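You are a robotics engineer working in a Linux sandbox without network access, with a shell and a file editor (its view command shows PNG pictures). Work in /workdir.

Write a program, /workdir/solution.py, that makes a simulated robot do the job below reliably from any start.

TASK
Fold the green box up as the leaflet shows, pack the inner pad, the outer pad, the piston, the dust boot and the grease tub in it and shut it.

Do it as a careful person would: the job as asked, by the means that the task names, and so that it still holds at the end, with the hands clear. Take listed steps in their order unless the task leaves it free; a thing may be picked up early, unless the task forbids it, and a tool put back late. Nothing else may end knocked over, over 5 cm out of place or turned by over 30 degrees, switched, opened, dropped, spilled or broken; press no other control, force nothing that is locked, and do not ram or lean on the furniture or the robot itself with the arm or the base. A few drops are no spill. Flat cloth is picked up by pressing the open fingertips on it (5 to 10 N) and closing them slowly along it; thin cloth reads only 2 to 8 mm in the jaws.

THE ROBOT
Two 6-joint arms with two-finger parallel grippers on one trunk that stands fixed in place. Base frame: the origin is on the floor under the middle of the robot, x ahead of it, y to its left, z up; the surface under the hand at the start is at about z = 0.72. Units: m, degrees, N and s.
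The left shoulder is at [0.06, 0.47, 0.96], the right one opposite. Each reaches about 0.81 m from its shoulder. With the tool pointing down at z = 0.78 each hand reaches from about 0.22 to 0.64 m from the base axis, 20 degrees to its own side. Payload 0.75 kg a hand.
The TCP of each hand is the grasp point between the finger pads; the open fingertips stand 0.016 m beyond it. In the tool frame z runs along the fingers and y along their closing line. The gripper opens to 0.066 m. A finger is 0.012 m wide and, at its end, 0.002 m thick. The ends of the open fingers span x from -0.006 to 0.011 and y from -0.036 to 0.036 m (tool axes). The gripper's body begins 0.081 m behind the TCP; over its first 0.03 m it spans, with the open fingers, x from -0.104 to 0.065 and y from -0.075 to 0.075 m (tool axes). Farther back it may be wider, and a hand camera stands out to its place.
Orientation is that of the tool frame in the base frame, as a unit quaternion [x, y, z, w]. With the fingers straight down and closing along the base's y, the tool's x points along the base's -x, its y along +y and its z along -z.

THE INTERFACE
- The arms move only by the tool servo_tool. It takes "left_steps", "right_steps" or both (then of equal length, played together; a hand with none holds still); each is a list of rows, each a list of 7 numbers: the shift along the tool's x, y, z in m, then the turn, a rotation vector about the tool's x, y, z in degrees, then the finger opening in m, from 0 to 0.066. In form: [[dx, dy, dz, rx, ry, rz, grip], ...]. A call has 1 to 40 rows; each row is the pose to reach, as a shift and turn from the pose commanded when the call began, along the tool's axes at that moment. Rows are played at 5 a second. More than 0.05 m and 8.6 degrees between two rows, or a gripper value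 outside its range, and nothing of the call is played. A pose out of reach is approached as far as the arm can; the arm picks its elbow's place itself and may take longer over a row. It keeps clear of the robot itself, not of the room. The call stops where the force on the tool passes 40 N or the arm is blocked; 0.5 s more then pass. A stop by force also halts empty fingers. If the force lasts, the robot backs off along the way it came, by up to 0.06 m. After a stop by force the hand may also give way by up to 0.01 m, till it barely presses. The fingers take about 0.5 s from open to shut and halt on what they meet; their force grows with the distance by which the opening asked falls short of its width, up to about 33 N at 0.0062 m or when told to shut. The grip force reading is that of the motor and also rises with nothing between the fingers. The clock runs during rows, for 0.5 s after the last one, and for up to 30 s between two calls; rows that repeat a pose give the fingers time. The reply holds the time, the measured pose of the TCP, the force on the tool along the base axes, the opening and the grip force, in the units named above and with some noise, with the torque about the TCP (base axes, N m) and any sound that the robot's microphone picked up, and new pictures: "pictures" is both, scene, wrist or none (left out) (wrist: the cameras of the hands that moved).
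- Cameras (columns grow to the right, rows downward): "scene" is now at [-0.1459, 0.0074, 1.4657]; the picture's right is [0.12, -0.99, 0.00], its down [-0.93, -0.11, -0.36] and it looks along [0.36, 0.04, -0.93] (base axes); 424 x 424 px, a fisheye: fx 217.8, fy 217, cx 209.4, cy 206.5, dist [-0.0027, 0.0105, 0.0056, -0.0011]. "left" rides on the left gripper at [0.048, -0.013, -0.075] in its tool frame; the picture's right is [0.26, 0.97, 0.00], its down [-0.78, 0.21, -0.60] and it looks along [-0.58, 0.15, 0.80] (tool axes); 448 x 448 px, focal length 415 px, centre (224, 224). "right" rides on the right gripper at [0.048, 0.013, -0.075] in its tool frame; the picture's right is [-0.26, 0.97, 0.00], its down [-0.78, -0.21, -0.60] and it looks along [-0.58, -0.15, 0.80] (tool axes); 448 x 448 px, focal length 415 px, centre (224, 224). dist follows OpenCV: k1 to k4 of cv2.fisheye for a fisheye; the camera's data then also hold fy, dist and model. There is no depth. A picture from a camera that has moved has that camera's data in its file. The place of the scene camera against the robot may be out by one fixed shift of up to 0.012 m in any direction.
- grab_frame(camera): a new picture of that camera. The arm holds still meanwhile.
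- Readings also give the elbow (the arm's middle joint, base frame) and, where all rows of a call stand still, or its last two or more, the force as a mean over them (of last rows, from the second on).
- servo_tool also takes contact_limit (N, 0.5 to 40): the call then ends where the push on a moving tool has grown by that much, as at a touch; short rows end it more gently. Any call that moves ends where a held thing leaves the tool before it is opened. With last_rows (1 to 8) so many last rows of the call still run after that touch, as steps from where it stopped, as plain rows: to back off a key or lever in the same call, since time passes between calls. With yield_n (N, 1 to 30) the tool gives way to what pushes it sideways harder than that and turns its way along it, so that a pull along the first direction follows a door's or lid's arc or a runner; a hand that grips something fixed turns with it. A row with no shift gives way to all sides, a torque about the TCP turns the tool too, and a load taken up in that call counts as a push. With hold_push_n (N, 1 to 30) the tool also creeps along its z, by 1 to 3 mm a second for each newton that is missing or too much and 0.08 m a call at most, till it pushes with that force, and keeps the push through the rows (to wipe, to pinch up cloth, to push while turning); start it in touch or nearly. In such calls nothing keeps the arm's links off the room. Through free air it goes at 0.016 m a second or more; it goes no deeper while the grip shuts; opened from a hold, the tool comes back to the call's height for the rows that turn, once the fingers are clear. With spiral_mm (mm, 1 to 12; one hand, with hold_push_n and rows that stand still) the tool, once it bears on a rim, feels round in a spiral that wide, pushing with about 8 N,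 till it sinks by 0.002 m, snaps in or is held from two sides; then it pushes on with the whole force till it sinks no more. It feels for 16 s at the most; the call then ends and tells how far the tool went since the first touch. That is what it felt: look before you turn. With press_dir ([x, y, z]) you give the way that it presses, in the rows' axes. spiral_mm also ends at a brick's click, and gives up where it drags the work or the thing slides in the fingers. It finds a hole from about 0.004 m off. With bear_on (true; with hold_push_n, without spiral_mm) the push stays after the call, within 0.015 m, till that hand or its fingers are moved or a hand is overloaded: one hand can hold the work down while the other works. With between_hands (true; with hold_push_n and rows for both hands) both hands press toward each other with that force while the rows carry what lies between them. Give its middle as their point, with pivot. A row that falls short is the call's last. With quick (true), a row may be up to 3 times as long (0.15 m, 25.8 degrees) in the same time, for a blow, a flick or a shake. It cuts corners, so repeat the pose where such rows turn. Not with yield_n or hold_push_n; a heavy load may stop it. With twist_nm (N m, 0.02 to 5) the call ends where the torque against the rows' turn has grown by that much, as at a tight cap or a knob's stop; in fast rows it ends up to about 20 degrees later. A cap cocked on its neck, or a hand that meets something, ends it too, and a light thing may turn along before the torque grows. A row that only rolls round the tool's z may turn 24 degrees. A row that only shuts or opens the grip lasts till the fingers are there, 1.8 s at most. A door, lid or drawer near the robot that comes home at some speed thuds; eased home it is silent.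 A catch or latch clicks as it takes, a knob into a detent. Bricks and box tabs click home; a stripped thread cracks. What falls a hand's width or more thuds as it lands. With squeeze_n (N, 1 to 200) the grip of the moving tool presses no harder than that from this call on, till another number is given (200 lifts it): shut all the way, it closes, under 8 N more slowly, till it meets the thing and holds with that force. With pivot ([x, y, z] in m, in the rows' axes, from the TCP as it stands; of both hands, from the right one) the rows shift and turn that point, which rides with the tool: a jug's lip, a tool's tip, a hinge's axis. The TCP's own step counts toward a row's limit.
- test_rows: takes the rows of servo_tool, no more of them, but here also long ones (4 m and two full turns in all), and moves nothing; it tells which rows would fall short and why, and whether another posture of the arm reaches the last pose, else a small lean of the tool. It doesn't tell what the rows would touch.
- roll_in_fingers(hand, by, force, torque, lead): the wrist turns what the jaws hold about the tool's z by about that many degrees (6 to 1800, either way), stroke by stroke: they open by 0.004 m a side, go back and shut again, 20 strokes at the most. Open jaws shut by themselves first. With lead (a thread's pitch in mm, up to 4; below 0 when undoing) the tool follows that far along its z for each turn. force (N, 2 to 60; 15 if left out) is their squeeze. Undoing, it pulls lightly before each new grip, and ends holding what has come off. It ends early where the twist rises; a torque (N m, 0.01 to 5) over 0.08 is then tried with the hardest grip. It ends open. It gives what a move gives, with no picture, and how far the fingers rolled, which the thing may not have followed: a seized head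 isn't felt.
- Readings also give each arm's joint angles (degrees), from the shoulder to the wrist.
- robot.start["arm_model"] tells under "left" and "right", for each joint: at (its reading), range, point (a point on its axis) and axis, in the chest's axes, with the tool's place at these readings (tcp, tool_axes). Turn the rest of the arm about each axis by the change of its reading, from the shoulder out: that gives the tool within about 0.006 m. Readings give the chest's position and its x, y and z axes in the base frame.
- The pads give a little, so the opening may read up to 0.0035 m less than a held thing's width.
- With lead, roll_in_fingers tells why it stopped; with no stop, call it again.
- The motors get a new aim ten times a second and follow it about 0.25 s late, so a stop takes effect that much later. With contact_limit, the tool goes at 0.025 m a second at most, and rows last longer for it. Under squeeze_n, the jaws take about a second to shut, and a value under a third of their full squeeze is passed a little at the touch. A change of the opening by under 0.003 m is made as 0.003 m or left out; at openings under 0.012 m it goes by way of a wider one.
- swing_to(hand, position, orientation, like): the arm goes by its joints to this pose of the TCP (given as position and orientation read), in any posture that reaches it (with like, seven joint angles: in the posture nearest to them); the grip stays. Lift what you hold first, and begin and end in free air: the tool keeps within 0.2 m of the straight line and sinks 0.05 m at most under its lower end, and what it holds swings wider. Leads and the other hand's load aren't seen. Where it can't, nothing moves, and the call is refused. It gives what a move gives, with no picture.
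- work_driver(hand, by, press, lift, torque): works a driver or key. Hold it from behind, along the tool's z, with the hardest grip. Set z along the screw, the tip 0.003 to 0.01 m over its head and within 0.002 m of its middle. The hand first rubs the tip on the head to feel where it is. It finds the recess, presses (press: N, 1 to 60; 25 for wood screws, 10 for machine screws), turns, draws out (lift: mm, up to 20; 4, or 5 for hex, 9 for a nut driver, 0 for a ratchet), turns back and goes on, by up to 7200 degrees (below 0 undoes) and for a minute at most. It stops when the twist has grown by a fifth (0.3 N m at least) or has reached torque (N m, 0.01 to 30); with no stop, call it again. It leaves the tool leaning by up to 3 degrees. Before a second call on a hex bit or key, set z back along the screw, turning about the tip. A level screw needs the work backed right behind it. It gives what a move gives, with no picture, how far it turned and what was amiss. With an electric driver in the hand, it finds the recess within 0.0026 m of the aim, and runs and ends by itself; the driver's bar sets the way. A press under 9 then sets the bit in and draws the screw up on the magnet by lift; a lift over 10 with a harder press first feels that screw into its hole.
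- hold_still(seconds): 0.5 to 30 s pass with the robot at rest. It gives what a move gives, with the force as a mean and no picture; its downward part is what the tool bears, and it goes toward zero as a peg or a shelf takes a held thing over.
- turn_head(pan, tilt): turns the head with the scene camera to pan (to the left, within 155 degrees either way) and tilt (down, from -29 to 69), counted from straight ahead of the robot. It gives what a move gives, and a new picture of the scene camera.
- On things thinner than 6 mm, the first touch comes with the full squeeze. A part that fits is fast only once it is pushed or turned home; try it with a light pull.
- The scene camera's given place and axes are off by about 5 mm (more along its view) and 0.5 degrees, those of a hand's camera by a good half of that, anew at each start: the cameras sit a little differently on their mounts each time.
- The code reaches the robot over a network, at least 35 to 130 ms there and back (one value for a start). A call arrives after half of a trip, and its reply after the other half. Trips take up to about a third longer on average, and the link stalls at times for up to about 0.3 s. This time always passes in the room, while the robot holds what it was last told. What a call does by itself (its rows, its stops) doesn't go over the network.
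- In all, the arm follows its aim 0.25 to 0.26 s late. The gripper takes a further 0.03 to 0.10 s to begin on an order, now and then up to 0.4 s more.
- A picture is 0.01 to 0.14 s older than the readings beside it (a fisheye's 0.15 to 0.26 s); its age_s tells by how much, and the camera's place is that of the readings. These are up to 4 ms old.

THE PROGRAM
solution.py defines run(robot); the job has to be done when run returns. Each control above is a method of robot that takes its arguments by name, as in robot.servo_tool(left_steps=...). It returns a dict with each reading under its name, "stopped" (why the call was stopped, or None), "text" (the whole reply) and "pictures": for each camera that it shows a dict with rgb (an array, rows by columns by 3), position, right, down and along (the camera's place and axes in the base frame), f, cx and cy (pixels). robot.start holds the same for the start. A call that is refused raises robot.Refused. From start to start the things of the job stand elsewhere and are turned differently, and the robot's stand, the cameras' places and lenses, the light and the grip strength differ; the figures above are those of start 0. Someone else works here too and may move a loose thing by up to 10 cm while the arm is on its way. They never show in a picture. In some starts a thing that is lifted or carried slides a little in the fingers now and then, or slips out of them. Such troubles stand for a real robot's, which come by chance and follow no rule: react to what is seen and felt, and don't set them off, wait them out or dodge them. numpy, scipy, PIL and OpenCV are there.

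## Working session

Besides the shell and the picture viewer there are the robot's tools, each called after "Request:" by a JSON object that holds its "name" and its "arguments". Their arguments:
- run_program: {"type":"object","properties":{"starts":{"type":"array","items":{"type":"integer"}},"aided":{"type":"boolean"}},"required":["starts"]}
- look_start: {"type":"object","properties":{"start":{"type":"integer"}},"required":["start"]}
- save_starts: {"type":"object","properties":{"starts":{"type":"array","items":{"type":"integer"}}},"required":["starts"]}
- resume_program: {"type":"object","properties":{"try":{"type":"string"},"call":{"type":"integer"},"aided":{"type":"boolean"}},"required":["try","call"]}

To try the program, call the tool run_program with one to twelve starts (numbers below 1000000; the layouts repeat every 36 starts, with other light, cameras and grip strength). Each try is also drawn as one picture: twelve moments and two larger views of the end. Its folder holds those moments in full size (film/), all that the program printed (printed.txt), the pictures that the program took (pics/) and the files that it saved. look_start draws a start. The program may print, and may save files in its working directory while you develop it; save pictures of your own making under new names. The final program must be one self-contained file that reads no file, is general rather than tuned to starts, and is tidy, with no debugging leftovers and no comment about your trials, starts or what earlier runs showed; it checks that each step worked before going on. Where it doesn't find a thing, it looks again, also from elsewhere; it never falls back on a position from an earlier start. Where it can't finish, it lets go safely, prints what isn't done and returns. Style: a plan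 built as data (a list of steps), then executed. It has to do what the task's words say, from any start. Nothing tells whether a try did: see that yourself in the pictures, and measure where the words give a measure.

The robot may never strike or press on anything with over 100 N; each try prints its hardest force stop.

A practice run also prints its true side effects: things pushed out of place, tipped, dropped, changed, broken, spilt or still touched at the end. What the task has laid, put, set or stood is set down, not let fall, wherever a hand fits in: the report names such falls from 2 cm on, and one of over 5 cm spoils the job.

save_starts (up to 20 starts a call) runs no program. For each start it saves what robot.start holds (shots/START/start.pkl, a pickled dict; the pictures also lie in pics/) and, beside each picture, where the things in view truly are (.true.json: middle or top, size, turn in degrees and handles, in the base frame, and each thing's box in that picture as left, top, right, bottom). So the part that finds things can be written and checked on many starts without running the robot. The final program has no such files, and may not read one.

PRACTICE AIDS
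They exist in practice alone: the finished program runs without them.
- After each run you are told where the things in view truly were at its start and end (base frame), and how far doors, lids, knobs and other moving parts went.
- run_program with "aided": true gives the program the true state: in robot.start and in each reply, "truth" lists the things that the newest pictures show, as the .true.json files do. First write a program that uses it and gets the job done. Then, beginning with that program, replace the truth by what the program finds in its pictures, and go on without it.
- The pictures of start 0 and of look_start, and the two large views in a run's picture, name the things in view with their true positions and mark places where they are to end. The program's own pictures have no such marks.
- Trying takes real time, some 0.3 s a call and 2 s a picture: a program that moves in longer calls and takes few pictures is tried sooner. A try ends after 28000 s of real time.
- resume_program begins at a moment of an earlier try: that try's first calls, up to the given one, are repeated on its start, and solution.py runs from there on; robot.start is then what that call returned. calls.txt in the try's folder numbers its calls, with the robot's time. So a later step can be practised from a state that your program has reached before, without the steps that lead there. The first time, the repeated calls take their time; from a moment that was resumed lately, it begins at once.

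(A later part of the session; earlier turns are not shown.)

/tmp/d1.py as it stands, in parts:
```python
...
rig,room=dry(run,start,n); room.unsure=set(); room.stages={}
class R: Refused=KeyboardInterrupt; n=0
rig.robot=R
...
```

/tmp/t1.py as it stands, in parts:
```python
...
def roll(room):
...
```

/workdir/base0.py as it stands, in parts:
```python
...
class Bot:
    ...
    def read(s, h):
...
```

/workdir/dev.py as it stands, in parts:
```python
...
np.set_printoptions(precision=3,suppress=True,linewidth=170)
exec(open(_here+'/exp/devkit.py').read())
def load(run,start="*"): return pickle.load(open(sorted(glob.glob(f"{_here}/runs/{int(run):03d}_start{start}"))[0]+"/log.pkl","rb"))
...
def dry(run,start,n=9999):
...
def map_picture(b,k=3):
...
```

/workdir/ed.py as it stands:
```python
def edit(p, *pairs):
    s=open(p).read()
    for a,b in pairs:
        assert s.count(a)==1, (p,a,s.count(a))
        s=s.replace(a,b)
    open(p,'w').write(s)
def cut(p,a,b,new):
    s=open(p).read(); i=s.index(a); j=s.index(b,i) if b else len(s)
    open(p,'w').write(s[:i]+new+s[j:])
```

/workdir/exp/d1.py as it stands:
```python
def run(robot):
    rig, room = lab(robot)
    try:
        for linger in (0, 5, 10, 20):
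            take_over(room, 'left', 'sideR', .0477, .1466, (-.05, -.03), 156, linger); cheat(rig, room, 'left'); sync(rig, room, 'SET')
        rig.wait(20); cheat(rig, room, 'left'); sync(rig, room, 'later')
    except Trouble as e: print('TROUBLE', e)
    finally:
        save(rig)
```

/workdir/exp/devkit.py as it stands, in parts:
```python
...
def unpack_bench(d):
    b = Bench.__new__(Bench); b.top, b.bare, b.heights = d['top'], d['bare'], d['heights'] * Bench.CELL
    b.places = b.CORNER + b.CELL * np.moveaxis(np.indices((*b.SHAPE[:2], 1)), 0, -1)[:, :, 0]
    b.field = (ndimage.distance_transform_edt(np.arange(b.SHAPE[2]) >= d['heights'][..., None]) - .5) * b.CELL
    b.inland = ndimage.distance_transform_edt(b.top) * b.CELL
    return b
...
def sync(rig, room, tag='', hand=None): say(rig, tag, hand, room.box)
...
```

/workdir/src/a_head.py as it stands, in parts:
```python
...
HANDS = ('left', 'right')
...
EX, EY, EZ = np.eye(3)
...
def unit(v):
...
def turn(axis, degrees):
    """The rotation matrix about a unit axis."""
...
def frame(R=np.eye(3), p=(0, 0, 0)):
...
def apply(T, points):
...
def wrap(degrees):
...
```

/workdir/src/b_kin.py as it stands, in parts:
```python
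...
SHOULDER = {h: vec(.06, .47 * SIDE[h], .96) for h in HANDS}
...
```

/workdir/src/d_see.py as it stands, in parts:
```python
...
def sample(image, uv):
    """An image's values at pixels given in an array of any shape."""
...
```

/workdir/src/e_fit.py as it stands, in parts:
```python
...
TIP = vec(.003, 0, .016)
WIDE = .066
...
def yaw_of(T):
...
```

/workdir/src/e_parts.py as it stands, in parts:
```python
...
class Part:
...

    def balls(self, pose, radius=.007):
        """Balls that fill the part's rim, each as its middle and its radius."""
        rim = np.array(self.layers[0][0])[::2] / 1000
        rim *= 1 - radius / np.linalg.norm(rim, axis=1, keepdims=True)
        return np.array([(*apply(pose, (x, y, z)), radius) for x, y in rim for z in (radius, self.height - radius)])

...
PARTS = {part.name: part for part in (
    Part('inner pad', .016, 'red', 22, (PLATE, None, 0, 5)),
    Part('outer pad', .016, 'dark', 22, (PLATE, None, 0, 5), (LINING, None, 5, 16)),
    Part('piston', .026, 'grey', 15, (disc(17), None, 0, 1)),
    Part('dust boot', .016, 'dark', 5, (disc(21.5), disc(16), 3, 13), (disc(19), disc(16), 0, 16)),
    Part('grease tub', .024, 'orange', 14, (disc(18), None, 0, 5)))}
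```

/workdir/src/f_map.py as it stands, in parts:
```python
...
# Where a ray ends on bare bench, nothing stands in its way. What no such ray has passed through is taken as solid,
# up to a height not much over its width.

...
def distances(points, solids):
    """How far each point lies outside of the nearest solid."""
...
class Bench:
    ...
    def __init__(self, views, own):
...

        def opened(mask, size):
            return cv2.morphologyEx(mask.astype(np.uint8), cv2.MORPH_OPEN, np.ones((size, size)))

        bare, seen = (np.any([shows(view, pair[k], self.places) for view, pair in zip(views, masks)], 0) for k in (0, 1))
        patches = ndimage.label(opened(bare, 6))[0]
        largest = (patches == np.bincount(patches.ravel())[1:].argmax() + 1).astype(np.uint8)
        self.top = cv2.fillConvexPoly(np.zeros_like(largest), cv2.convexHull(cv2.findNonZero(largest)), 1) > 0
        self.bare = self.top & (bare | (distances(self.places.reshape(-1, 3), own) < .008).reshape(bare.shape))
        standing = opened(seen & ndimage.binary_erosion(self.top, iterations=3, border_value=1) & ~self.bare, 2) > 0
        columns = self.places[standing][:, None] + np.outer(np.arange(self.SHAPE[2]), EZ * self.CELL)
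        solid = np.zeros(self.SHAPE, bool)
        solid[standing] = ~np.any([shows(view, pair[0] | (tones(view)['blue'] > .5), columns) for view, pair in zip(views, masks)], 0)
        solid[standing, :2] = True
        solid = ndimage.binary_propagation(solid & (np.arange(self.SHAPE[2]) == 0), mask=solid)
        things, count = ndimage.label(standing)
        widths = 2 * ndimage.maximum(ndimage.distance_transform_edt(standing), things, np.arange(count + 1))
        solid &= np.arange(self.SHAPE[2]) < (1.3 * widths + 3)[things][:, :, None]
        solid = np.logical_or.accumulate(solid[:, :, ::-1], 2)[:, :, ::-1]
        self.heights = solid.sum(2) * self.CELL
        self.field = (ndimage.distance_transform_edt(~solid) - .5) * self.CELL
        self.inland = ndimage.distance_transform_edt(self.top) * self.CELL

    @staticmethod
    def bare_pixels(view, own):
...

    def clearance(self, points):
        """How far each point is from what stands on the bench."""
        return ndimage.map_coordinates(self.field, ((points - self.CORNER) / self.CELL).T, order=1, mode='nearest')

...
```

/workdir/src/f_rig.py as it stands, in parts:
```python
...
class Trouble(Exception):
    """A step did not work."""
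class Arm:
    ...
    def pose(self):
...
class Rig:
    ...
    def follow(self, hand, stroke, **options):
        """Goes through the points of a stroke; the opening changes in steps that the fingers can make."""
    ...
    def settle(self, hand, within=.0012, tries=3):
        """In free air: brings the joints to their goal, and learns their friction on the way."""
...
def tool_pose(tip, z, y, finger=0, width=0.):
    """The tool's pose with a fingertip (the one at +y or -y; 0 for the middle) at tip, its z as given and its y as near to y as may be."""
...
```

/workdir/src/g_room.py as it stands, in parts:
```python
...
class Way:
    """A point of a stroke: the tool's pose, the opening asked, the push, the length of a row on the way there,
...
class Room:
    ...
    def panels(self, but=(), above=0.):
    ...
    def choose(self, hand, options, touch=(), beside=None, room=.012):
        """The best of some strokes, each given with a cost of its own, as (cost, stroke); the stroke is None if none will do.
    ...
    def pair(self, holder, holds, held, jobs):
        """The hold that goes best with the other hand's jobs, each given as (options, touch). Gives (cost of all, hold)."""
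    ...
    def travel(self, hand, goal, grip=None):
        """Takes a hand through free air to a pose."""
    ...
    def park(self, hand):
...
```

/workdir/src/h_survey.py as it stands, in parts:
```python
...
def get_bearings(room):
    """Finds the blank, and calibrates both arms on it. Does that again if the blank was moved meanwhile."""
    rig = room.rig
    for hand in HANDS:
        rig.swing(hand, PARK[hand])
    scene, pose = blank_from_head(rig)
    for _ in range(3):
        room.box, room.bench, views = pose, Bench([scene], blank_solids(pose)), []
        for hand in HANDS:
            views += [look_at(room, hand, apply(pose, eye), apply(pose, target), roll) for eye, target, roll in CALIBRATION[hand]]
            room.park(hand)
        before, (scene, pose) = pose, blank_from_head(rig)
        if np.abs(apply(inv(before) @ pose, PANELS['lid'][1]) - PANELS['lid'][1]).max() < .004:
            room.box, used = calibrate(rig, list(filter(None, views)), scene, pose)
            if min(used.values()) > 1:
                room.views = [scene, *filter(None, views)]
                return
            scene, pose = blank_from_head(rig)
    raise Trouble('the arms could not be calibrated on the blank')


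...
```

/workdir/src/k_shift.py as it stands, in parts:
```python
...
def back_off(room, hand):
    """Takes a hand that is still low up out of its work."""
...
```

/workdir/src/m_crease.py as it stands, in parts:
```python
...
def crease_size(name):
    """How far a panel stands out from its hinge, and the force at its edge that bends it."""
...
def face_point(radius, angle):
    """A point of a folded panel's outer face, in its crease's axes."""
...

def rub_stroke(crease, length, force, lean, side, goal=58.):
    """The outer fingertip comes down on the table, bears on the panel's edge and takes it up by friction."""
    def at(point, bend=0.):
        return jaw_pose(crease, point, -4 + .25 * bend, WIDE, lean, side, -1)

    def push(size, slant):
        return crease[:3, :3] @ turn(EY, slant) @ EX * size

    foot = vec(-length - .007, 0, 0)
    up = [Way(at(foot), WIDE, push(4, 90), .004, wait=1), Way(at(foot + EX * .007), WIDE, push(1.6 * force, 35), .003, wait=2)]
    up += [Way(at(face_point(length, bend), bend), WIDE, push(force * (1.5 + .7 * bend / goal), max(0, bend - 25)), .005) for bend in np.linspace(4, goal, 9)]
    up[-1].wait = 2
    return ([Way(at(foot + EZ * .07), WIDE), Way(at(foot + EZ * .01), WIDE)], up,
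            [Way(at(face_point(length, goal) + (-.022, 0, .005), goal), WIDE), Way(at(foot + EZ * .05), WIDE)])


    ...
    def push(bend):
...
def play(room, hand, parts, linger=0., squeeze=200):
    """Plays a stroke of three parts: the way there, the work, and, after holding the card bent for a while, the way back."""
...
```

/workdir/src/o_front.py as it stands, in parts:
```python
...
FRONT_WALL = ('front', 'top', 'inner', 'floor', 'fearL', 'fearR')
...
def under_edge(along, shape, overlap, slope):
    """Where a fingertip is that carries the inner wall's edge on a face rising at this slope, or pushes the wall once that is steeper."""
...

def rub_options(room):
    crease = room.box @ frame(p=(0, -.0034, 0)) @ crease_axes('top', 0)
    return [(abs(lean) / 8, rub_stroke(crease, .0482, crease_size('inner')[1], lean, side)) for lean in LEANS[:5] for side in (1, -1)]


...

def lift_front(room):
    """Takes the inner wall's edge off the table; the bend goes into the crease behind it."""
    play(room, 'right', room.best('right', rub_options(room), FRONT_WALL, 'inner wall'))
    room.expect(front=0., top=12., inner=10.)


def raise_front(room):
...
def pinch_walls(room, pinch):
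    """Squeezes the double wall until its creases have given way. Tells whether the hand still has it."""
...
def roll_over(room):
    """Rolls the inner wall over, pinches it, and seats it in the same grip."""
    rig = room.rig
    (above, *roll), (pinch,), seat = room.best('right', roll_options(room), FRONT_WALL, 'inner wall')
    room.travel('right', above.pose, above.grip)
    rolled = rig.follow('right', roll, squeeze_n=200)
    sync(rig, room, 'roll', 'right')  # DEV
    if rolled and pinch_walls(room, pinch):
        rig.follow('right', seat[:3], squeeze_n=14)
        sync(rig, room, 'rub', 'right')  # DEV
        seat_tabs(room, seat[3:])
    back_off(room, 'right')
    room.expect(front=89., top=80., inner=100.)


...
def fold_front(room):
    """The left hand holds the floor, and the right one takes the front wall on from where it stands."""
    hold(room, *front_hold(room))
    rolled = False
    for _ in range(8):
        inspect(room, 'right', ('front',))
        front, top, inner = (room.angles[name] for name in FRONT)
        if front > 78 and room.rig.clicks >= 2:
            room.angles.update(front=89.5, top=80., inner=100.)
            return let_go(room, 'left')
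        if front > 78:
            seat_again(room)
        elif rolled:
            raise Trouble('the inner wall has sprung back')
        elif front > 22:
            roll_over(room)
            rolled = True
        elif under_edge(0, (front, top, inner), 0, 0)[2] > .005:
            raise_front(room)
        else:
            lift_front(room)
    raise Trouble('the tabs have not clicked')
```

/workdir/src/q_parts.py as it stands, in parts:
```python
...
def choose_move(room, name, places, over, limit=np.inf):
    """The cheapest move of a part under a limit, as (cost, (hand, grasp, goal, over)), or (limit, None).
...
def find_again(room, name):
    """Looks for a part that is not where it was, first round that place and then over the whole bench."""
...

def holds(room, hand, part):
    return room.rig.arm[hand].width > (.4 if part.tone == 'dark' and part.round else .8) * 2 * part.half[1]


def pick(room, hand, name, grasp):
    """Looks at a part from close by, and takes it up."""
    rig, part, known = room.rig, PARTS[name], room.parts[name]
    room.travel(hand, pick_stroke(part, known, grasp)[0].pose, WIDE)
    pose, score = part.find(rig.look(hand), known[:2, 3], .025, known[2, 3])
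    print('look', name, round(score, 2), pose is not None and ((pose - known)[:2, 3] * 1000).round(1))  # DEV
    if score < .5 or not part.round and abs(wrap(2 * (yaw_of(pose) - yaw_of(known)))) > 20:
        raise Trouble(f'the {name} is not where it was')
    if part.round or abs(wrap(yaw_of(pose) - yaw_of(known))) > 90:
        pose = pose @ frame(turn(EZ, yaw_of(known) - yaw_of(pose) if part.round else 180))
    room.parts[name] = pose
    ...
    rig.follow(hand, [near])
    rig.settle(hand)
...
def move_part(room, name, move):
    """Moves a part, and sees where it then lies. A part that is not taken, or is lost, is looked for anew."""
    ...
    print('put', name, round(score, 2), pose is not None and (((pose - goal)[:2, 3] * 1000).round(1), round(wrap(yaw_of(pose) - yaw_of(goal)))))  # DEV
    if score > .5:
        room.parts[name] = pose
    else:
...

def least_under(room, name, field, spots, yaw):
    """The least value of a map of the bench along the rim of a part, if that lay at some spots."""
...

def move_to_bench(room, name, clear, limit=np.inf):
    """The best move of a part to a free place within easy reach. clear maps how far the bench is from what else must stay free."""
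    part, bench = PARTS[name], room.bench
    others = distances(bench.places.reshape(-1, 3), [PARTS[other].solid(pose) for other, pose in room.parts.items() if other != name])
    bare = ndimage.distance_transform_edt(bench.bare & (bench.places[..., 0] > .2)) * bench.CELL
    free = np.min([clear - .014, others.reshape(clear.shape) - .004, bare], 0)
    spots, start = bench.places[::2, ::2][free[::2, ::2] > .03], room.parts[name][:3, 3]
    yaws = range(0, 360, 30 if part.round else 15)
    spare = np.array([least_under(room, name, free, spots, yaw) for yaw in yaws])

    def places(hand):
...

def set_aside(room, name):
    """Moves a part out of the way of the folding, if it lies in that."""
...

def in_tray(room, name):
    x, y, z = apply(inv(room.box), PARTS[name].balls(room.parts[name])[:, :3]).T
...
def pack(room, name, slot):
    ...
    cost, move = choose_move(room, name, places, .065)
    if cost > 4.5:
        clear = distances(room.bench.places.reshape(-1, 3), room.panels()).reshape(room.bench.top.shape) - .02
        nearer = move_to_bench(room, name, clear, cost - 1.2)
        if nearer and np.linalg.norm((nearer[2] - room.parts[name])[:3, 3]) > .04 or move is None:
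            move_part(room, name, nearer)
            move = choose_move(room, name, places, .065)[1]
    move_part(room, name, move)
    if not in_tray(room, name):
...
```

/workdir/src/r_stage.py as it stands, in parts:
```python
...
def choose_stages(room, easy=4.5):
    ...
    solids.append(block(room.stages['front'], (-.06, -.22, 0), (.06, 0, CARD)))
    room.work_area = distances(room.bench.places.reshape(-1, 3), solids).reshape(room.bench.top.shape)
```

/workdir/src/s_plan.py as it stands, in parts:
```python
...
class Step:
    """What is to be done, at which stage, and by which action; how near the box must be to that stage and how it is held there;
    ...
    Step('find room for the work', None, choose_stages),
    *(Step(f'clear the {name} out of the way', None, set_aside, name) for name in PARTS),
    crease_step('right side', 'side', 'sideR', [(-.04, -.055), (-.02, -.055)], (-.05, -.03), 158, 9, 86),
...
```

View /workdir/v/a.png

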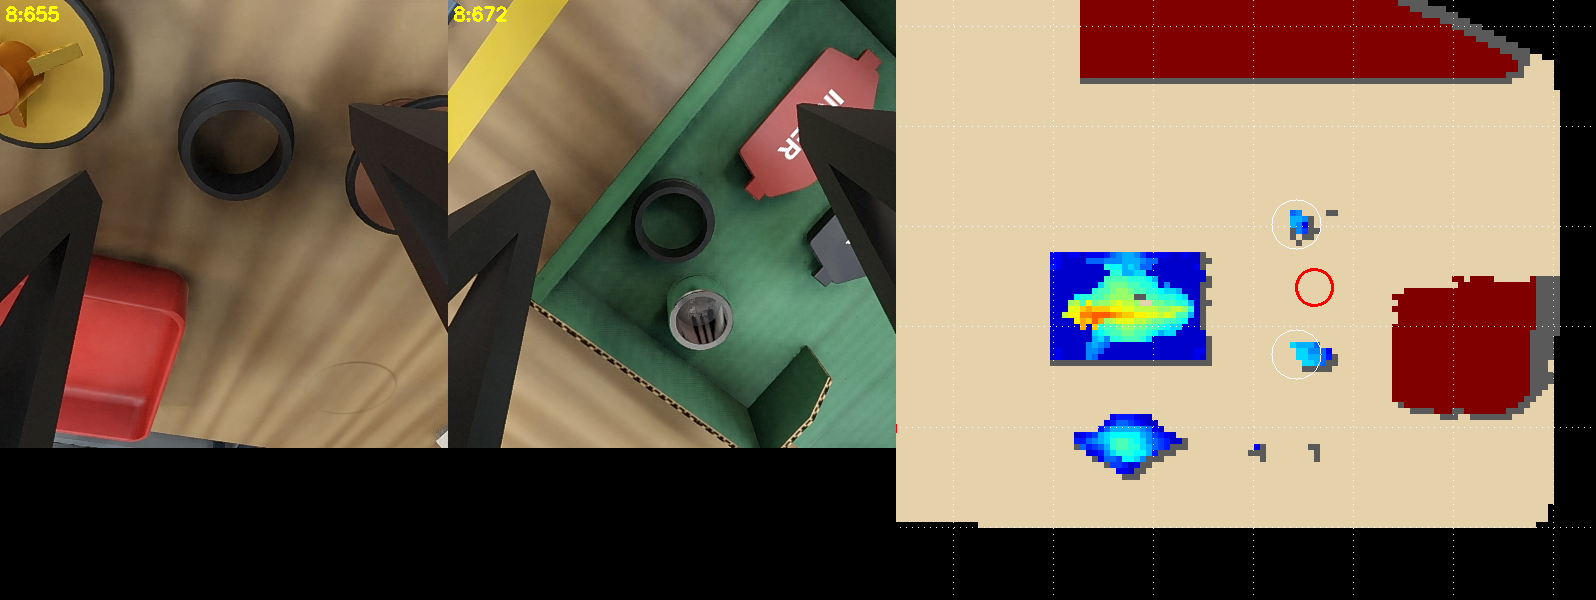

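```bash
cd /workdir && python3 - <<'P'
from ed import *
# rub
edit('src/m_crease.py',
('def rub_stroke(crease, length, force, lean, side, goal=58.):','def rub_stroke(crease, length, force, lean, side, goal):'),
('''    up += [Way(at(face_point(length, bend), bend), WIDE, push(force * (1.5 + .7 * bend / goal), max(0, bend - 25)), .005) for bend in np.linspace(4, goal, 9)]''',
 '''    up += [Way(at(face_point(length, bend), bend), WIDE, push(force * np.interp(bend, (22, 48), (1.65, 1.3)), 0), .005) for bend in np.linspace(4, goal, 9)]'''))
edit('src/o_front.py',
('def rub_options(room):','def rub_options(room, goal=50.):'),
("crease_size('inner')[1], lean, side))","crease_size('inner')[1], lean, side, goal))"),
('''def lift_front(room):
    """Takes the inner wall's edge off the table; the bend goes into the crease behind it."""
    play(room, 'right', room.best('right', rub_options(room), FRONT_WALL, 'inner wall'))''','''def lift_front(room, goal):
    """Takes the inner wall's edge off the table; the bend goes into the crease behind it."""
    play(room, 'right', room.best('right', rub_options(room, goal), FRONT_WALL, 'inner wall'))'''),
('''    rolled = rig.follow('right', roll, squeeze_n=200)
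    sync(rig, room, 'roll', 'right')  # DEV
    if rolled and pinch_walls(room, pinch):''','''    rig.follow('right', roll, squeeze_n=200)
    sync(rig, room, 'roll', 'right')  # DEV
    if np.linalg.norm(apply(rig.arm['right'].pose, TIP) - apply(roll[-1].pose, TIP)) < .018 and pinch_walls(room, pinch):'''),
('''    rolled = False
    for _ in range(8):''','''    goal, scooped, rolled = 50., False, False
    for _ in range(9):'''),
('''        elif under_edge(0, (front, top, inner), 0, 0)[2] > .005:
            raise_front(room)
        else:
            lift_front(room)''','''        elif under_edge(0, (front, top, inner), 0, 0)[2] > .005 and not scooped:
            raise_front(room)
            scooped = True
        else:
            lift_front(room, goal)
            goal, scooped = goal + 5, False'''))
edit('src/f_map.py',
('''        solid = np.logical_or.accumulate(solid[:, :, ::-1], 2)[:, :, ::-1]
        self.heights = solid.sum(2) * self.CELL
''','''        heights = np.logical_or.accumulate(solid[:, :, ::-1], 2).sum(2)
        slender = np.where((widths[things] < 6.5) & (heights > 3), heights, 0)
        heights = np.maximum(heights, ndimage.grey_dilation(slender, footprint=np.hypot(*np.indices((7, 7)) - 3) < 3.2))
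        solid = np.arange(self.SHAPE[2]) < heights[:, :, None]
        self.heights, self.bare = heights * self.CELL, self.bare & (heights == 0)
'''),
('''# up to a height not much over its width.''','''# up to a height not much over its width. A slender thing may have a brim, so it is widened.'''))
edit('src/q_parts.py',
('''    if score < .5 or not part.round and abs(wrap(2 * (yaw_of(pose) - yaw_of(known)))) > 20:''',
 '''    if not matches(pose, score, known) or not part.round and abs(wrap(2 * (yaw_of(pose) - yaw_of(known)))) > 20:'''),
('''def holds(room, hand, part):''','''def matches(pose, score, expected):
    """Whether a sighting will do: a clear one, or a fair one just where the part was expected."""
    return score > .5 or score > .3 and np.linalg.norm((pose - expected)[:2, 3]) < .007


def holds(room, hand, part):'''),
('''    if score > .5:
        room.parts[name] = pose''','''    if matches(pose, score, goal):
        room.parts[name] = pose'''))
cut('src/q_parts.py','def set_aside(room, name):','def in_tray(room, name):','''def remoteness(place):
    return min(np.linalg.norm((place - SHOULDER[hand])[:2]) for hand in HANDS)


def rake_stroke(part, pose, toward, length, lean, side):
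    """Both fingertips come down behind a part, and draw it along the bench."""
    across = np.cross(EZ, toward)
    behind = pose[:3, 3] - toward * ((part.rim(pose)[:, :2] - pose[:2, 3]) @ -toward[:2] + .012).max() + EZ * part.height

    def at(along, height, step=.025):
        return Way(tool_pose(behind + toward * along + EZ * height, turn(across, lean) @ -EZ, side * across), .9 * part.half[0], step=step)

    return [at(.04, .06), at(0, .012), at(0, -.004, .005), at(.012, -.007, .005), at(length, -.007, .012), at(length - .006, 0, .005), at(length, .06)]


def choose_rake(room, name):
    """The best way to draw a part toward a shoulder, as (hand, stroke, the poses that it goes through, the parts that lie in that lane)."""
    part, start, best = PARTS[name], room.parts[name], (np.inf, None)
    free = np.minimum(room.bench.spare, room.bench.distances(room.panels()))
    for hand in HANDS:
        room.park(hand)
    for hand, swerve, length in product(HANDS, range(-45, 46, 15), (.11, .08, .05)):
        way = (SHOULDER[hand] - start[:3, 3]) * (1, 1, 0)
        toward = turn(EZ, swerve) @ unit(way)
        lane = [frame(p=toward * along) @ start for along in np.linspace(.01, length, 8)]
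        rim = np.vstack([part.rim(pose) for pose in lane])
        blocking = [other for other, pose in room.parts.items() if other != name and distances(rim, [PARTS[other].solid(pose)]).min() < .014]
        cost = 40 * max(0, remoteness(lane[-1][:3, 3]) - .57) + 2 * len(blocking) + abs(swerve) / 60
        if cost < best[0] and room.bench.least(free, rim) > .008:
            options = [(cost + lean / 30, rake_stroke(part, start, toward, length, lean, side)) for lean in (26, 34, 41, 47) for side in (1, -1)]
            cost, stroke = room.choose(hand, options, (name, *blocking), room=.008)
            best = min(best, (cost, (hand, stroke, lane, blocking)), key=lambda pair: pair[0])
    if best[1] is None:
        raise Trouble(f'no hand can reach the {name}')
    print('rake', name, best[1][0], 'cost %.2f' % best[0], 'z', best[1][1][0].pose[:3, 2].round(2), start[:2, 3].round(3), '->', best[1][2][-1][:2, 3].round(3), best[1][3])  # DEV
    return best[1]


def draw_nearer(room, name, clear):
    """Rakes in a part that lies too far off to be gripped. Other parts in its lane are moved first."""
    for _ in PARTS:
        hand, stroke, lane, blocking = choose_rake(room, name)
        if not blocking:
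            break
        clear = np.minimum(clear, room.bench.distances([PARTS[name].solid(pose) for pose in lane]))
        move_part(room, blocking[0], move_to_bench(room, blocking[0], clear))
    room.travel(hand, stroke[0].pose, stroke[0].grip)
    room.rig.follow(hand, stroke[1:2])
    room.rig.settle(hand, .002)
    room.rig.follow(hand, stroke[2:])
    back_off(room, hand)
    room.parts[name] = lane[-1]
    find_again(room, name)
    print('raked to', room.parts[name][:2, 3].round(3), round(yaw_of(room.parts[name])))  # DEV


def set_aside(room):
    """Moves the parts that lie in the way of the folding to free places, the nearest first."""
    for _ in range(3 * len(PARTS)):
        names = [name for name, pose in room.parts.items() if room.bench.least(room.work_area, PARTS[name].rim(pose)) < .022]
        if not names:
            return
        name = min(names, key=lambda name: remoteness(room.parts[name][:3, 3]))
        move = move_to_bench(room, name, room.work_area)
        if move is None and remoteness(room.parts[name][:3, 3]) > .59:
            draw_nearer(room, name, room.work_area)
        else:
            move_part(room, name, move)
    raise Trouble('they are still in the way')


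''')
cut('src/q_parts.py','def least_under(room','def move_to_bench(','')
edit('src/q_parts.py',
('''    others = distances(bench.places.reshape(-1, 3), [PARTS[other].solid(pose) for other, pose in room.parts.items() if other != name])
    bare = ndimage.distance_transform_edt(bench.bare & (bench.places[..., 0] > .2)) * bench.CELL
    free = np.min([clear - .014, others.reshape(clear.shape) - .004, bare], 0)
''','''    others = bench.distances([PARTS[other].solid(pose) for other, pose in room.parts.items() if other != name])
    free = np.min([clear - .014, others - .004, bench.spare], 0)
'''),
('''np.array([least_under(room, name, free, spots, yaw) for yaw in yaws])''','''np.array([bench.least(free, spots[:, None] + part.rim(frame(turn(EZ, yaw)))) for yaw in yaws])'''),
('''    if cost > 4.5:
        clear = distances(room.bench.places.reshape(-1, 3), room.panels()).reshape(room.bench.top.shape) - .02
        nearer = move_to_bench(room, name, clear, cost - 1.2)
        if nearer and np.linalg.norm((nearer[2] - room.parts[name])[:3, 3]) > .04 or move is None:
            move_part(room, name, nearer)
            move = choose_move(room, name, places, .065)[1]
''','''    for _ in range(3):
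        if move and (cost < 4.5 or remoteness(room.parts[name][:3, 3]) < .575):
            break
        clear = room.bench.distances(room.panels()) - .02
        nearer = move_to_bench(room, name, clear, cost - 1.2)
        if nearer:
            move_part(room, name, nearer)
        elif move is None:
            draw_nearer(room, name, clear)
        else:
            break
        cost, move = choose_move(room, name, places, .065)
'''))
edit('src/e_parts.py',('''    def balls(self, pose, radius=.007):''','''    def rim(self, pose):
        return apply(pose, np.pad(np.array(self.layers[0][0]) / 1000, ((0, 0), (0, 1))))

    def balls(self, pose, radius=.007):'''))
edit('src/f_map.py',
('''        self.inland = ndimage.distance_transform_edt(self.top) * self.CELL
''','''        self.inland = ndimage.distance_transform_edt(self.top) * self.CELL
        self.spare = ndimage.distance_transform_edt(self.bare & (self.places[..., 0] > .2)) * self.CELL
'''),
('''(bare | (distances(self.places.reshape(-1, 3), own) < .008).reshape(bare.shape))''','''(bare | (self.distances(own) < .008))'''),
('''    def clearance(self, points):''','''    def distances(self, solids):
        """A map of how far each place is from some solids."""
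        return distances(self.places.reshape(-1, 3), solids).reshape(self.SHAPE[:2])

    def least(self, field, points):
        """The least value of a map under a row of points."""
        return sample(field.astype(np.float32), (points - self.CORNER)[..., 1::-1] / self.CELL).min(-1)

    def clearance(self, points):'''))
edit('src/r_stage.py',('''distances(room.bench.places.reshape(-1, 3), solids).reshape(room.bench.top.shape)''','room.bench.distances(solids)'))
edit('src/s_plan.py',("""    *(Step(f'clear the {name} out of the way', None, set_aside, name) for name in PARTS),""","""    Step('clear the parts out of the way', None, set_aside),"""))
edit('exp/devkit.py',('''    b.inland = ndimage''','''    b.spare = ndimage.distance_transform_edt(b.bare & (b.places[..., 0] > .2)) * b.CELL
    b.inland = ndimage'''))
P
head -22 src/a_head.py; cat src/h_survey.py; grep -n "def sample" -A8 src/*.py
```

```text
import re
from collections import Counter
from contextlib import suppress

import numpy as np
import cv2
from scipy import ndimage
from scipy.spatial.distance import cdist
from scipy.spatial.transform import Rotation

HANDS = ('left', 'right')
OTHER = {'left': 'right', 'right': 'left'}
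EX, EY, EZ = np.eye(3)


# ---------------------------------------------------------------- rigid motions

def vec(*v):
    return np.array(v, float)


def unit(v):


# ---------------------------------------------------------------- looking round

# Camera places for the calibration, in the blank's axes: the eye, the point looked at, and the wrist's roll.
CALIBRATION = {'left': (((-.06, .16, .27), (0, .1, 0), -70), ((0, .1, .3), (0, 0, 0), 0), ((-.05, .12, .28), (0, .05, 0), 80)),
               'right': (((-.02, -.2, .26), (0, -.03, 0), -60), ((-.14, -.2, .22), (0, -.03, 0), 0), ((-.1, -.16, .27), (0, 0, 0), 70))}
# Views of the bench, in the robot's axes: the hand, the eye, and the place looked at.
OVERVIEW = (('right', (.4, -.1, 1.1), (.33, -.1)), ('right', (.36, -.2, 1.1), (.53, -.1)), ('right', (.42, -.32, 1.1), (.36, -.38)),
            ('right', (.42, -.58, 1.), (.44, -.22)), ('left', (.4, .2, 1.1), (.55, .08)), ('left', (.38, .08, 1.), (.4, -.3)))
FURTHER_VIEWS = [('left' if y > .02 else 'right', (min(x, .4), y + (.1 if y > .02 else -.1), 1.08), (x, y))
                 for y in (-.15, .05, -.35, .25, .45, -.55) for x in (.28, .45, .62)]
SURE = .68


def camera_poses(hand, eye, target, step=30):
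    """Tool poses that put a hand's camera at a place, looking at a point."""
    z = unit(np.asarray(target) - eye)
    for roll in range(0, 360, step):
        y = turn(z, roll) @ unit(np.cross(z, (.3, .5, .81)))
        yield frame(np.array([np.cross(y, z), y, z]).T, eye) @ inv(CAMERA[hand])


def look_from(room, hand, options):
    """A picture from the best of some poses, each given with a cost; None if the hand gets to none of them."""
    stroke = room.choose(hand, [(cost, [Way(pose, WIDE)]) for cost, pose in options], None, room=.025)[1]
    if stroke is None:
        return None
    try:
        room.travel(hand, stroke[0].pose, WIDE)
    except Trouble:
        return None
    return room.rig.look(hand)


def look_at(room, hand, eye, target, roll=0):
    """A picture of a point from about a place, with the wrist rolled about so far."""
    arm, options = room.rig.arm[hand], []
    if room.rig.arm[OTHER[hand]].aim[1, 3] * SIDE[hand] > -.3:
        room.park(OTHER[hand])
    for back in (0, .2, .4):
        for pose in camera_poses(hand, eye + back * (SHOULDER[hand] + (.25, 0, .15) - eye), target, 12):
            q = arm.joints(pose)
            if slack(q) > 4 and q[4] > 12:
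                options.append((5 * back + abs(q[5] - roll) / 60 + abs(q[3]) / 120, pose))
    return look_from(room, hand, options)


def blank_from_head(rig):
    """A picture by the head in which the flat blank shows well, and the blank's pose in it."""
    for pan, tilt in ((10, 58), (35, 55), (-20, 55)):
        rig.take(rig.robot.turn_head(pan=pan, tilt=tilt))
        scene = View(rig.reply['pictures']['scene'])
        pose, match = find_box(scene)
        if match > .4:
            return scene, Fit(scene, pose, box_spread=(.02, 5), camera_spread=(1e-4, .01)).pose
    raise Trouble('the blank is not in sight')


def get_bearings(room):
    """Finds the blank, and calibrates both arms on it. Does that again if the blank was moved meanwhile."""
    rig = room.rig
    for hand in HANDS:
        rig.swing(hand, PARK[hand])
    scene, pose = blank_from_head(rig)
    for _ in range(3):
        room.box, room.bench, views = pose, Bench([scene], blank_solids(pose)), []
        for hand in HANDS:
            views += [look_at(room, hand, apply(pose, eye), apply(pose, target), roll) for eye, target, roll in CALIBRATION[hand]]
            room.park(hand)
        before, (scene, pose) = pose, blank_from_head(rig)
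        if np.abs(apply(inv(before) @ pose, PANELS['lid'][1]) - PANELS['lid'][1]).max() < .004:
            room.box, used = calibrate(rig, list(filter(None, views)), scene, pose)
            if min(used.values()) > 1:
                room.views = [scene, *filter(None, views)]
                return
            scene, pose = blank_from_head(rig)
    raise Trouble('the arms could not be calibrated on the blank')


def survey(room):
    """Finds the parts, and maps the rest of the bench."""
    views, found = room.views, {name: (None, 0.) for name in PARTS}
    for k, (hand, eye, target) in enumerate([*OVERVIEW, *FURTHER_VIEWS]):
        if k >= len(OVERVIEW) and min(score for _, score in found.values()) > SURE:
            break
        view = look_at(room, hand, vec(*eye), vec(*target, TABLE))
        if view:
            views.append(view)
            for name, part in PARTS.items():
                found[name] = max(found[name], part.find(view, target, .26), key=lambda pair: pair[1])
    print('parts', {n: (p is not None and p[:2, 3].round(3).tolist(), round(float(s), 2)) for n, (p, s) in found.items()}, len(views))  # DEV
    missing = [name for name, (_, score) in found.items() if score < SURE]
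    if missing:
        raise Trouble('not in sight: ' + ', '.join(missing))
    room.parts = {name: pose for name, (pose, _) in found.items()}
    room.bench = Bench(views, blank_solids(room.box) + [PARTS[name].solid(pose) for name, pose in room.parts.items()])
    for hand in HANDS:
        room.park(hand)
src/d_see.py:50:def sample(image, uv):
src/d_see.py-51-    """An image's values at pixels given in an array of any shape."""
src/d_see.py-52-    uv = np.asarray(uv, np.float32)
src/d_see.py-53-    flat = uv.reshape(-1, 2)
src/d_see.py-54-    grid = np.pad(flat, ((0, 256 - len(flat) % 256), (0, 0))).reshape(-1, 256, 2)
src/d_see.py-55-    values = cv2.remap(image, grid, None, cv2.INTER_LINEAR, borderMode=cv2.BORDER_REPLICATE)
src/d_see.py-56-    return values.reshape((-1,) + image.shape[2:])[:len(flat)].reshape(uv.shape[:-1] + image.shape[2:])
src/d_see.py-57-
src/d_see.py-58-
```

```bash
cd /workdir && sed -i 's/^from contextlib import suppress/from contextlib import suppress\nfrom itertools import product/' src/a_head.py && python3 - <<'P'
d=open('/tmp/d1.py').read()
d=d.replace("class R:","""if run<73:
    b=room.bench; H=np.round(b.heights/b.CELL); things,c=ndimage.label(H>0); w=2*ndimage.maximum(ndimage.distance_transform_edt(H>0),things,np.arange(c+1))
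    H=np.maximum(H,ndimage.grey_dilation(np.where((w[things]<6.5)&(H>3),H,0),footprint=np.hypot(*np.indices((7,7))-3)<3.2))
    room.bench=unpack_bench(dict(top=b.top,bare=b.bare&(H==0),heights=H)); cv2.imwrite(f'v/map{start}.png',map_picture(room.bench,3)[...,::-1])
dev.find_again=lambda r,n:None
class R:""")
open('/tmp/d1.py','w').write(d)
P
cp /tmp/d1.py tools_d1.py
cat > dry.sh <<'E'
#!/bin/bash
# dry.sh RUN:START ... : dry runs, two at a time
cd /workdir; printf '%s\n' "$@" | OMP_NUM_THREADS=1 xargs -P2 -I{} sh -c 'a={}; python3 -u tools_d1.py ${a%:*} ${a#*:} > /tmp/dry_${a#*:}.txt 2>&1'
for a in "$@"; do echo "## $a"; grep -v "^== \|^slide\|^pair\| slack \|inspect" /tmp/dry_${a#*:}.txt | cut -c1-130; done
E
chmod +x dry.sh; ./dry.sh 72:15 72:6 72:8 72:2
```

```text
## 72:15
stage side [0.36 0.11] cost 4.5
stage ears [0.417 0.06 ] cost 4.5
stage front [0.334 0.06 ] cost 4.8
stage wings [ 0.397 -0.095] cost 4.7
stage lid [ 0.34 -0.01] cost 4.5
dust boot right cost 0.39 z [ 0.  0. -1.] [ 0.369 -0.138] -> [ 0.532 -0.236] -30
grease tub right cost 0.81 z [ 0.  0. -1.] [ 0.259 -0.031] -> [ 0.532 -0.308] 0
piston right cost 1.12 z [ 0.  0. -1.] [ 0.487 -0.102] -> [ 0.568 -0.368] -30
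rake inner pad right cost 6.31 z [ 0.4   0.61 -0.68] [ 0.57  -0.018] -> [ 0.509 -0.11 ] ['outer pad']
outer pad right cost 2.99 z [ 0.1   0.33 -0.94] [ 0.566 -0.121] -> [ 0.568 -0.512] 60
rake inner pad right cost 4.31 z [ 0.4   0.61 -0.68] [ 0.57  -0.018] -> [ 0.509 -0.11 ] []
raked to [ 0.509 -0.11 ] -23
inner pad right cost 2.22 z [ 0.16 -0.07 -0.98] [ 0.509 -0.11 ] -> [ 0.532 -0.62 ] 135
inner pad right cost 2.17 z [-0.07 -0.07 -0.99] [ 0.532 -0.62 ] -> [ 0.297 -0.028] 180
outer pad right cost 7.11 z [ 0.18  0.1  -0.98] [ 0.568 -0.512] -> [0.308 0.03 ] 180
piston right cost 0.84 z [ 0.09 -0.15 -0.98] [ 0.568 -0.368] -> [ 0.409 -0.002] 45
dust boot right cost 2.83 z [ 0.  0. -1.] [ 0.532 -0.236] -> [ 0.381 -0.04 ] 30
grease tub right cost 4.84 z [-0.12 -0.12 -0.98] [ 0.532 -0.308] -> [0.374 0.028] 150
22 703.0 126.08610534667969
## 72:6
stage side [0.36 0.11] cost 4.5
stage ears [0.417 0.06 ] cost 4.5
stage front [0.32 0.06] cost 4.5
stage wings [ 0.397 -0.095] cost 4.5
stage lid [ 0.34 -0.01] cost 4.5
grease tub right cost 0.08 z [ 0.  0. -1.] [ 0.333 -0.196] -> [ 0.328 -0.236] 0
piston right cost 0.63 z [ 0.  0. -1.] [ 0.266 -0.123] -> [ 0.544 -0.26 ] -30
inner pad right cost 0.48 z [ 0.  0. -1.] [ 0.456 -0.152] -> [ 0.556 -0.344] -135
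inner pad right cost 1.85 z [ 0.  0. -1.] [ 0.556 -0.344] -> [ 0.297 -0.024] 180
rake outer pad right cost 6.04 z [ 0.56  0.47 -0.68] [ 0.671 -0.179] -> [ 0.587 -0.25 ] ['piston']
piston right cost 0.12 z [ 0.  0. -1.] [ 0.544 -0.26 ] -> [ 0.532 -0.308] -30
rake outer pad right cost 5.18 z [ 0.56  0.47 -0.68] [ 0.671 -0.179] -> [ 0.61  -0.231] []
raked to [ 0.61  -0.231] -49
outer pad right cost 11.20 z [ 0.09  0.05 -0.99] [ 0.61  -0.231] -> [0.308 0.034] 0
outer pad right cost 3.63 z [ 0.08  0.07 -0.99] [ 0.61  -0.231] -> [ 0.568 -0.404] -120
outer pad right cost 7.55 z [ 0.09  0.15 -0.98] [ 0.568 -0.404] -> [0.308 0.034] 0
piston right cost 0.92 z [-0.17 -0.04 -0.98] [ 0.532 -0.308] -> [ 0.409 -0.002] 150
dust boot right cost 2.48 z [ 0.  0. -1.] [ 0.469 -0.238] -> [ 0.381 -0.04 ] 45
grease tub right cost 4.83 z [-0.3  -0.17 -0.94] [ 0.328 -0.236] -> [0.374 0.028] 165
22 694.0 112.05706930160522
## 72:8
stage side [0.36 0.11] cost 4.5
stage ears [0.417 0.06 ] cost 4.5
stage front [0.306 0.074] cost 5.0
stage wings [ 0.397 -0.095] cost 4.5
stage lid [ 0.34 -0.01] cost 4.5
piston right cost 0.52 z [ 0.  0. -1.] [ 0.291 -0.169] -> [ 0.532 -0.248] -30
inner pad right cost 0.78 z [ 0.  0. -1.] [ 0.303 -0.076] -> [ 0.544 -0.332] 60
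dust boot right cost 0.76 z [ 0.  0. -1.] [ 0.505 -0.165] -> [ 0.544 -0.524] -90
outer pad right cost 1.23 z [ 0.  0. -1.] [ 0.432 -0.068] -> [ 0.532 -0.62 ] -45
grease tub left cost 4.54 z [ 0.5  -0.29 -0.82] [0.544 0.011] -> [0.568 0.472] -60
inner pad right cost 1.86 z [ 0.  0. -1.] [ 0.544 -0.332] -> [ 0.297 -0.024] 0
outer pad right cost 7.38 z [-0.12  0.12 -0.98] [ 0.532 -0.62 ] -> [0.308 0.034] 0
piston right cost 0.94 z [-0.04 -0.17 -0.98] [ 0.532 -0.248] -> [ 0.409 -0.002] 90
dust boot right cost 2.51 z [ 0.  0. -1.] [ 0.544 -0.524] -> [ 0.381 -0.04 ] 30
grease tub left cost 5.22 z [ 0.   -0.47 -0.88] [0.568 0.472] -> [0.378 0.028] 30
22 678.0 129.92824339866638
## 72:2
stage side [0.36 0.11] cost 4.5
stage ears [0.417 0.06 ] cost 4.5
stage front [0.32 0.06] cost 4.5
stage wings [ 0.411 -0.081] cost 7.0
stage lid [0.354 0.004] cost 4.9
dust boot right cost 1.09 z [ 0.  0. -1.] [ 0.521 -0.15 ] -> [ 0.544 -0.212] 90
inner pad right cost 4.31 z [ 0.1   0.14 -0.98] [ 0.486 -0.072] -> [ 0.616 -0.284] -45
grease tub left cost 3.69 z [ 0.5  -0.29 -0.82] [0.543 0.03 ] -> [0.412 0.508] 60
inner pad right cost 2.90 z [ 0.07  0.07 -0.99] [ 0.616 -0.284] -> [ 0.311 -0.014] 180
outer pad left cost 12.72 z [ 0.51 -0.27 -0.82] [0.615 0.068] -> [0.314 0.044] 0
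outer pad left cost 4.78 z [ 0.58 -0.31 -0.75] [0.615 0.068] -> [0.46  0.364] 150
outer pad left cost 8.79 z [ 0.41 -0.23 -0.88] [0.46  0.364] -> [0.322 0.048] 0
piston right cost 2.95 z [ 0.5   0.29 -0.82] [ 0.599 -0.083] -> [0.423 0.012] -15
dust boot right cost 2.98 z [ 0.  0. -1.] [ 0.544 -0.212] -> [ 0.395 -0.026] 30
grease tub left cost 4.86 z [ 0.17 -0.3  -0.94] [0.412 0.508] -> [0.388 0.042] 135
22 716.0 142.80777668952942
```

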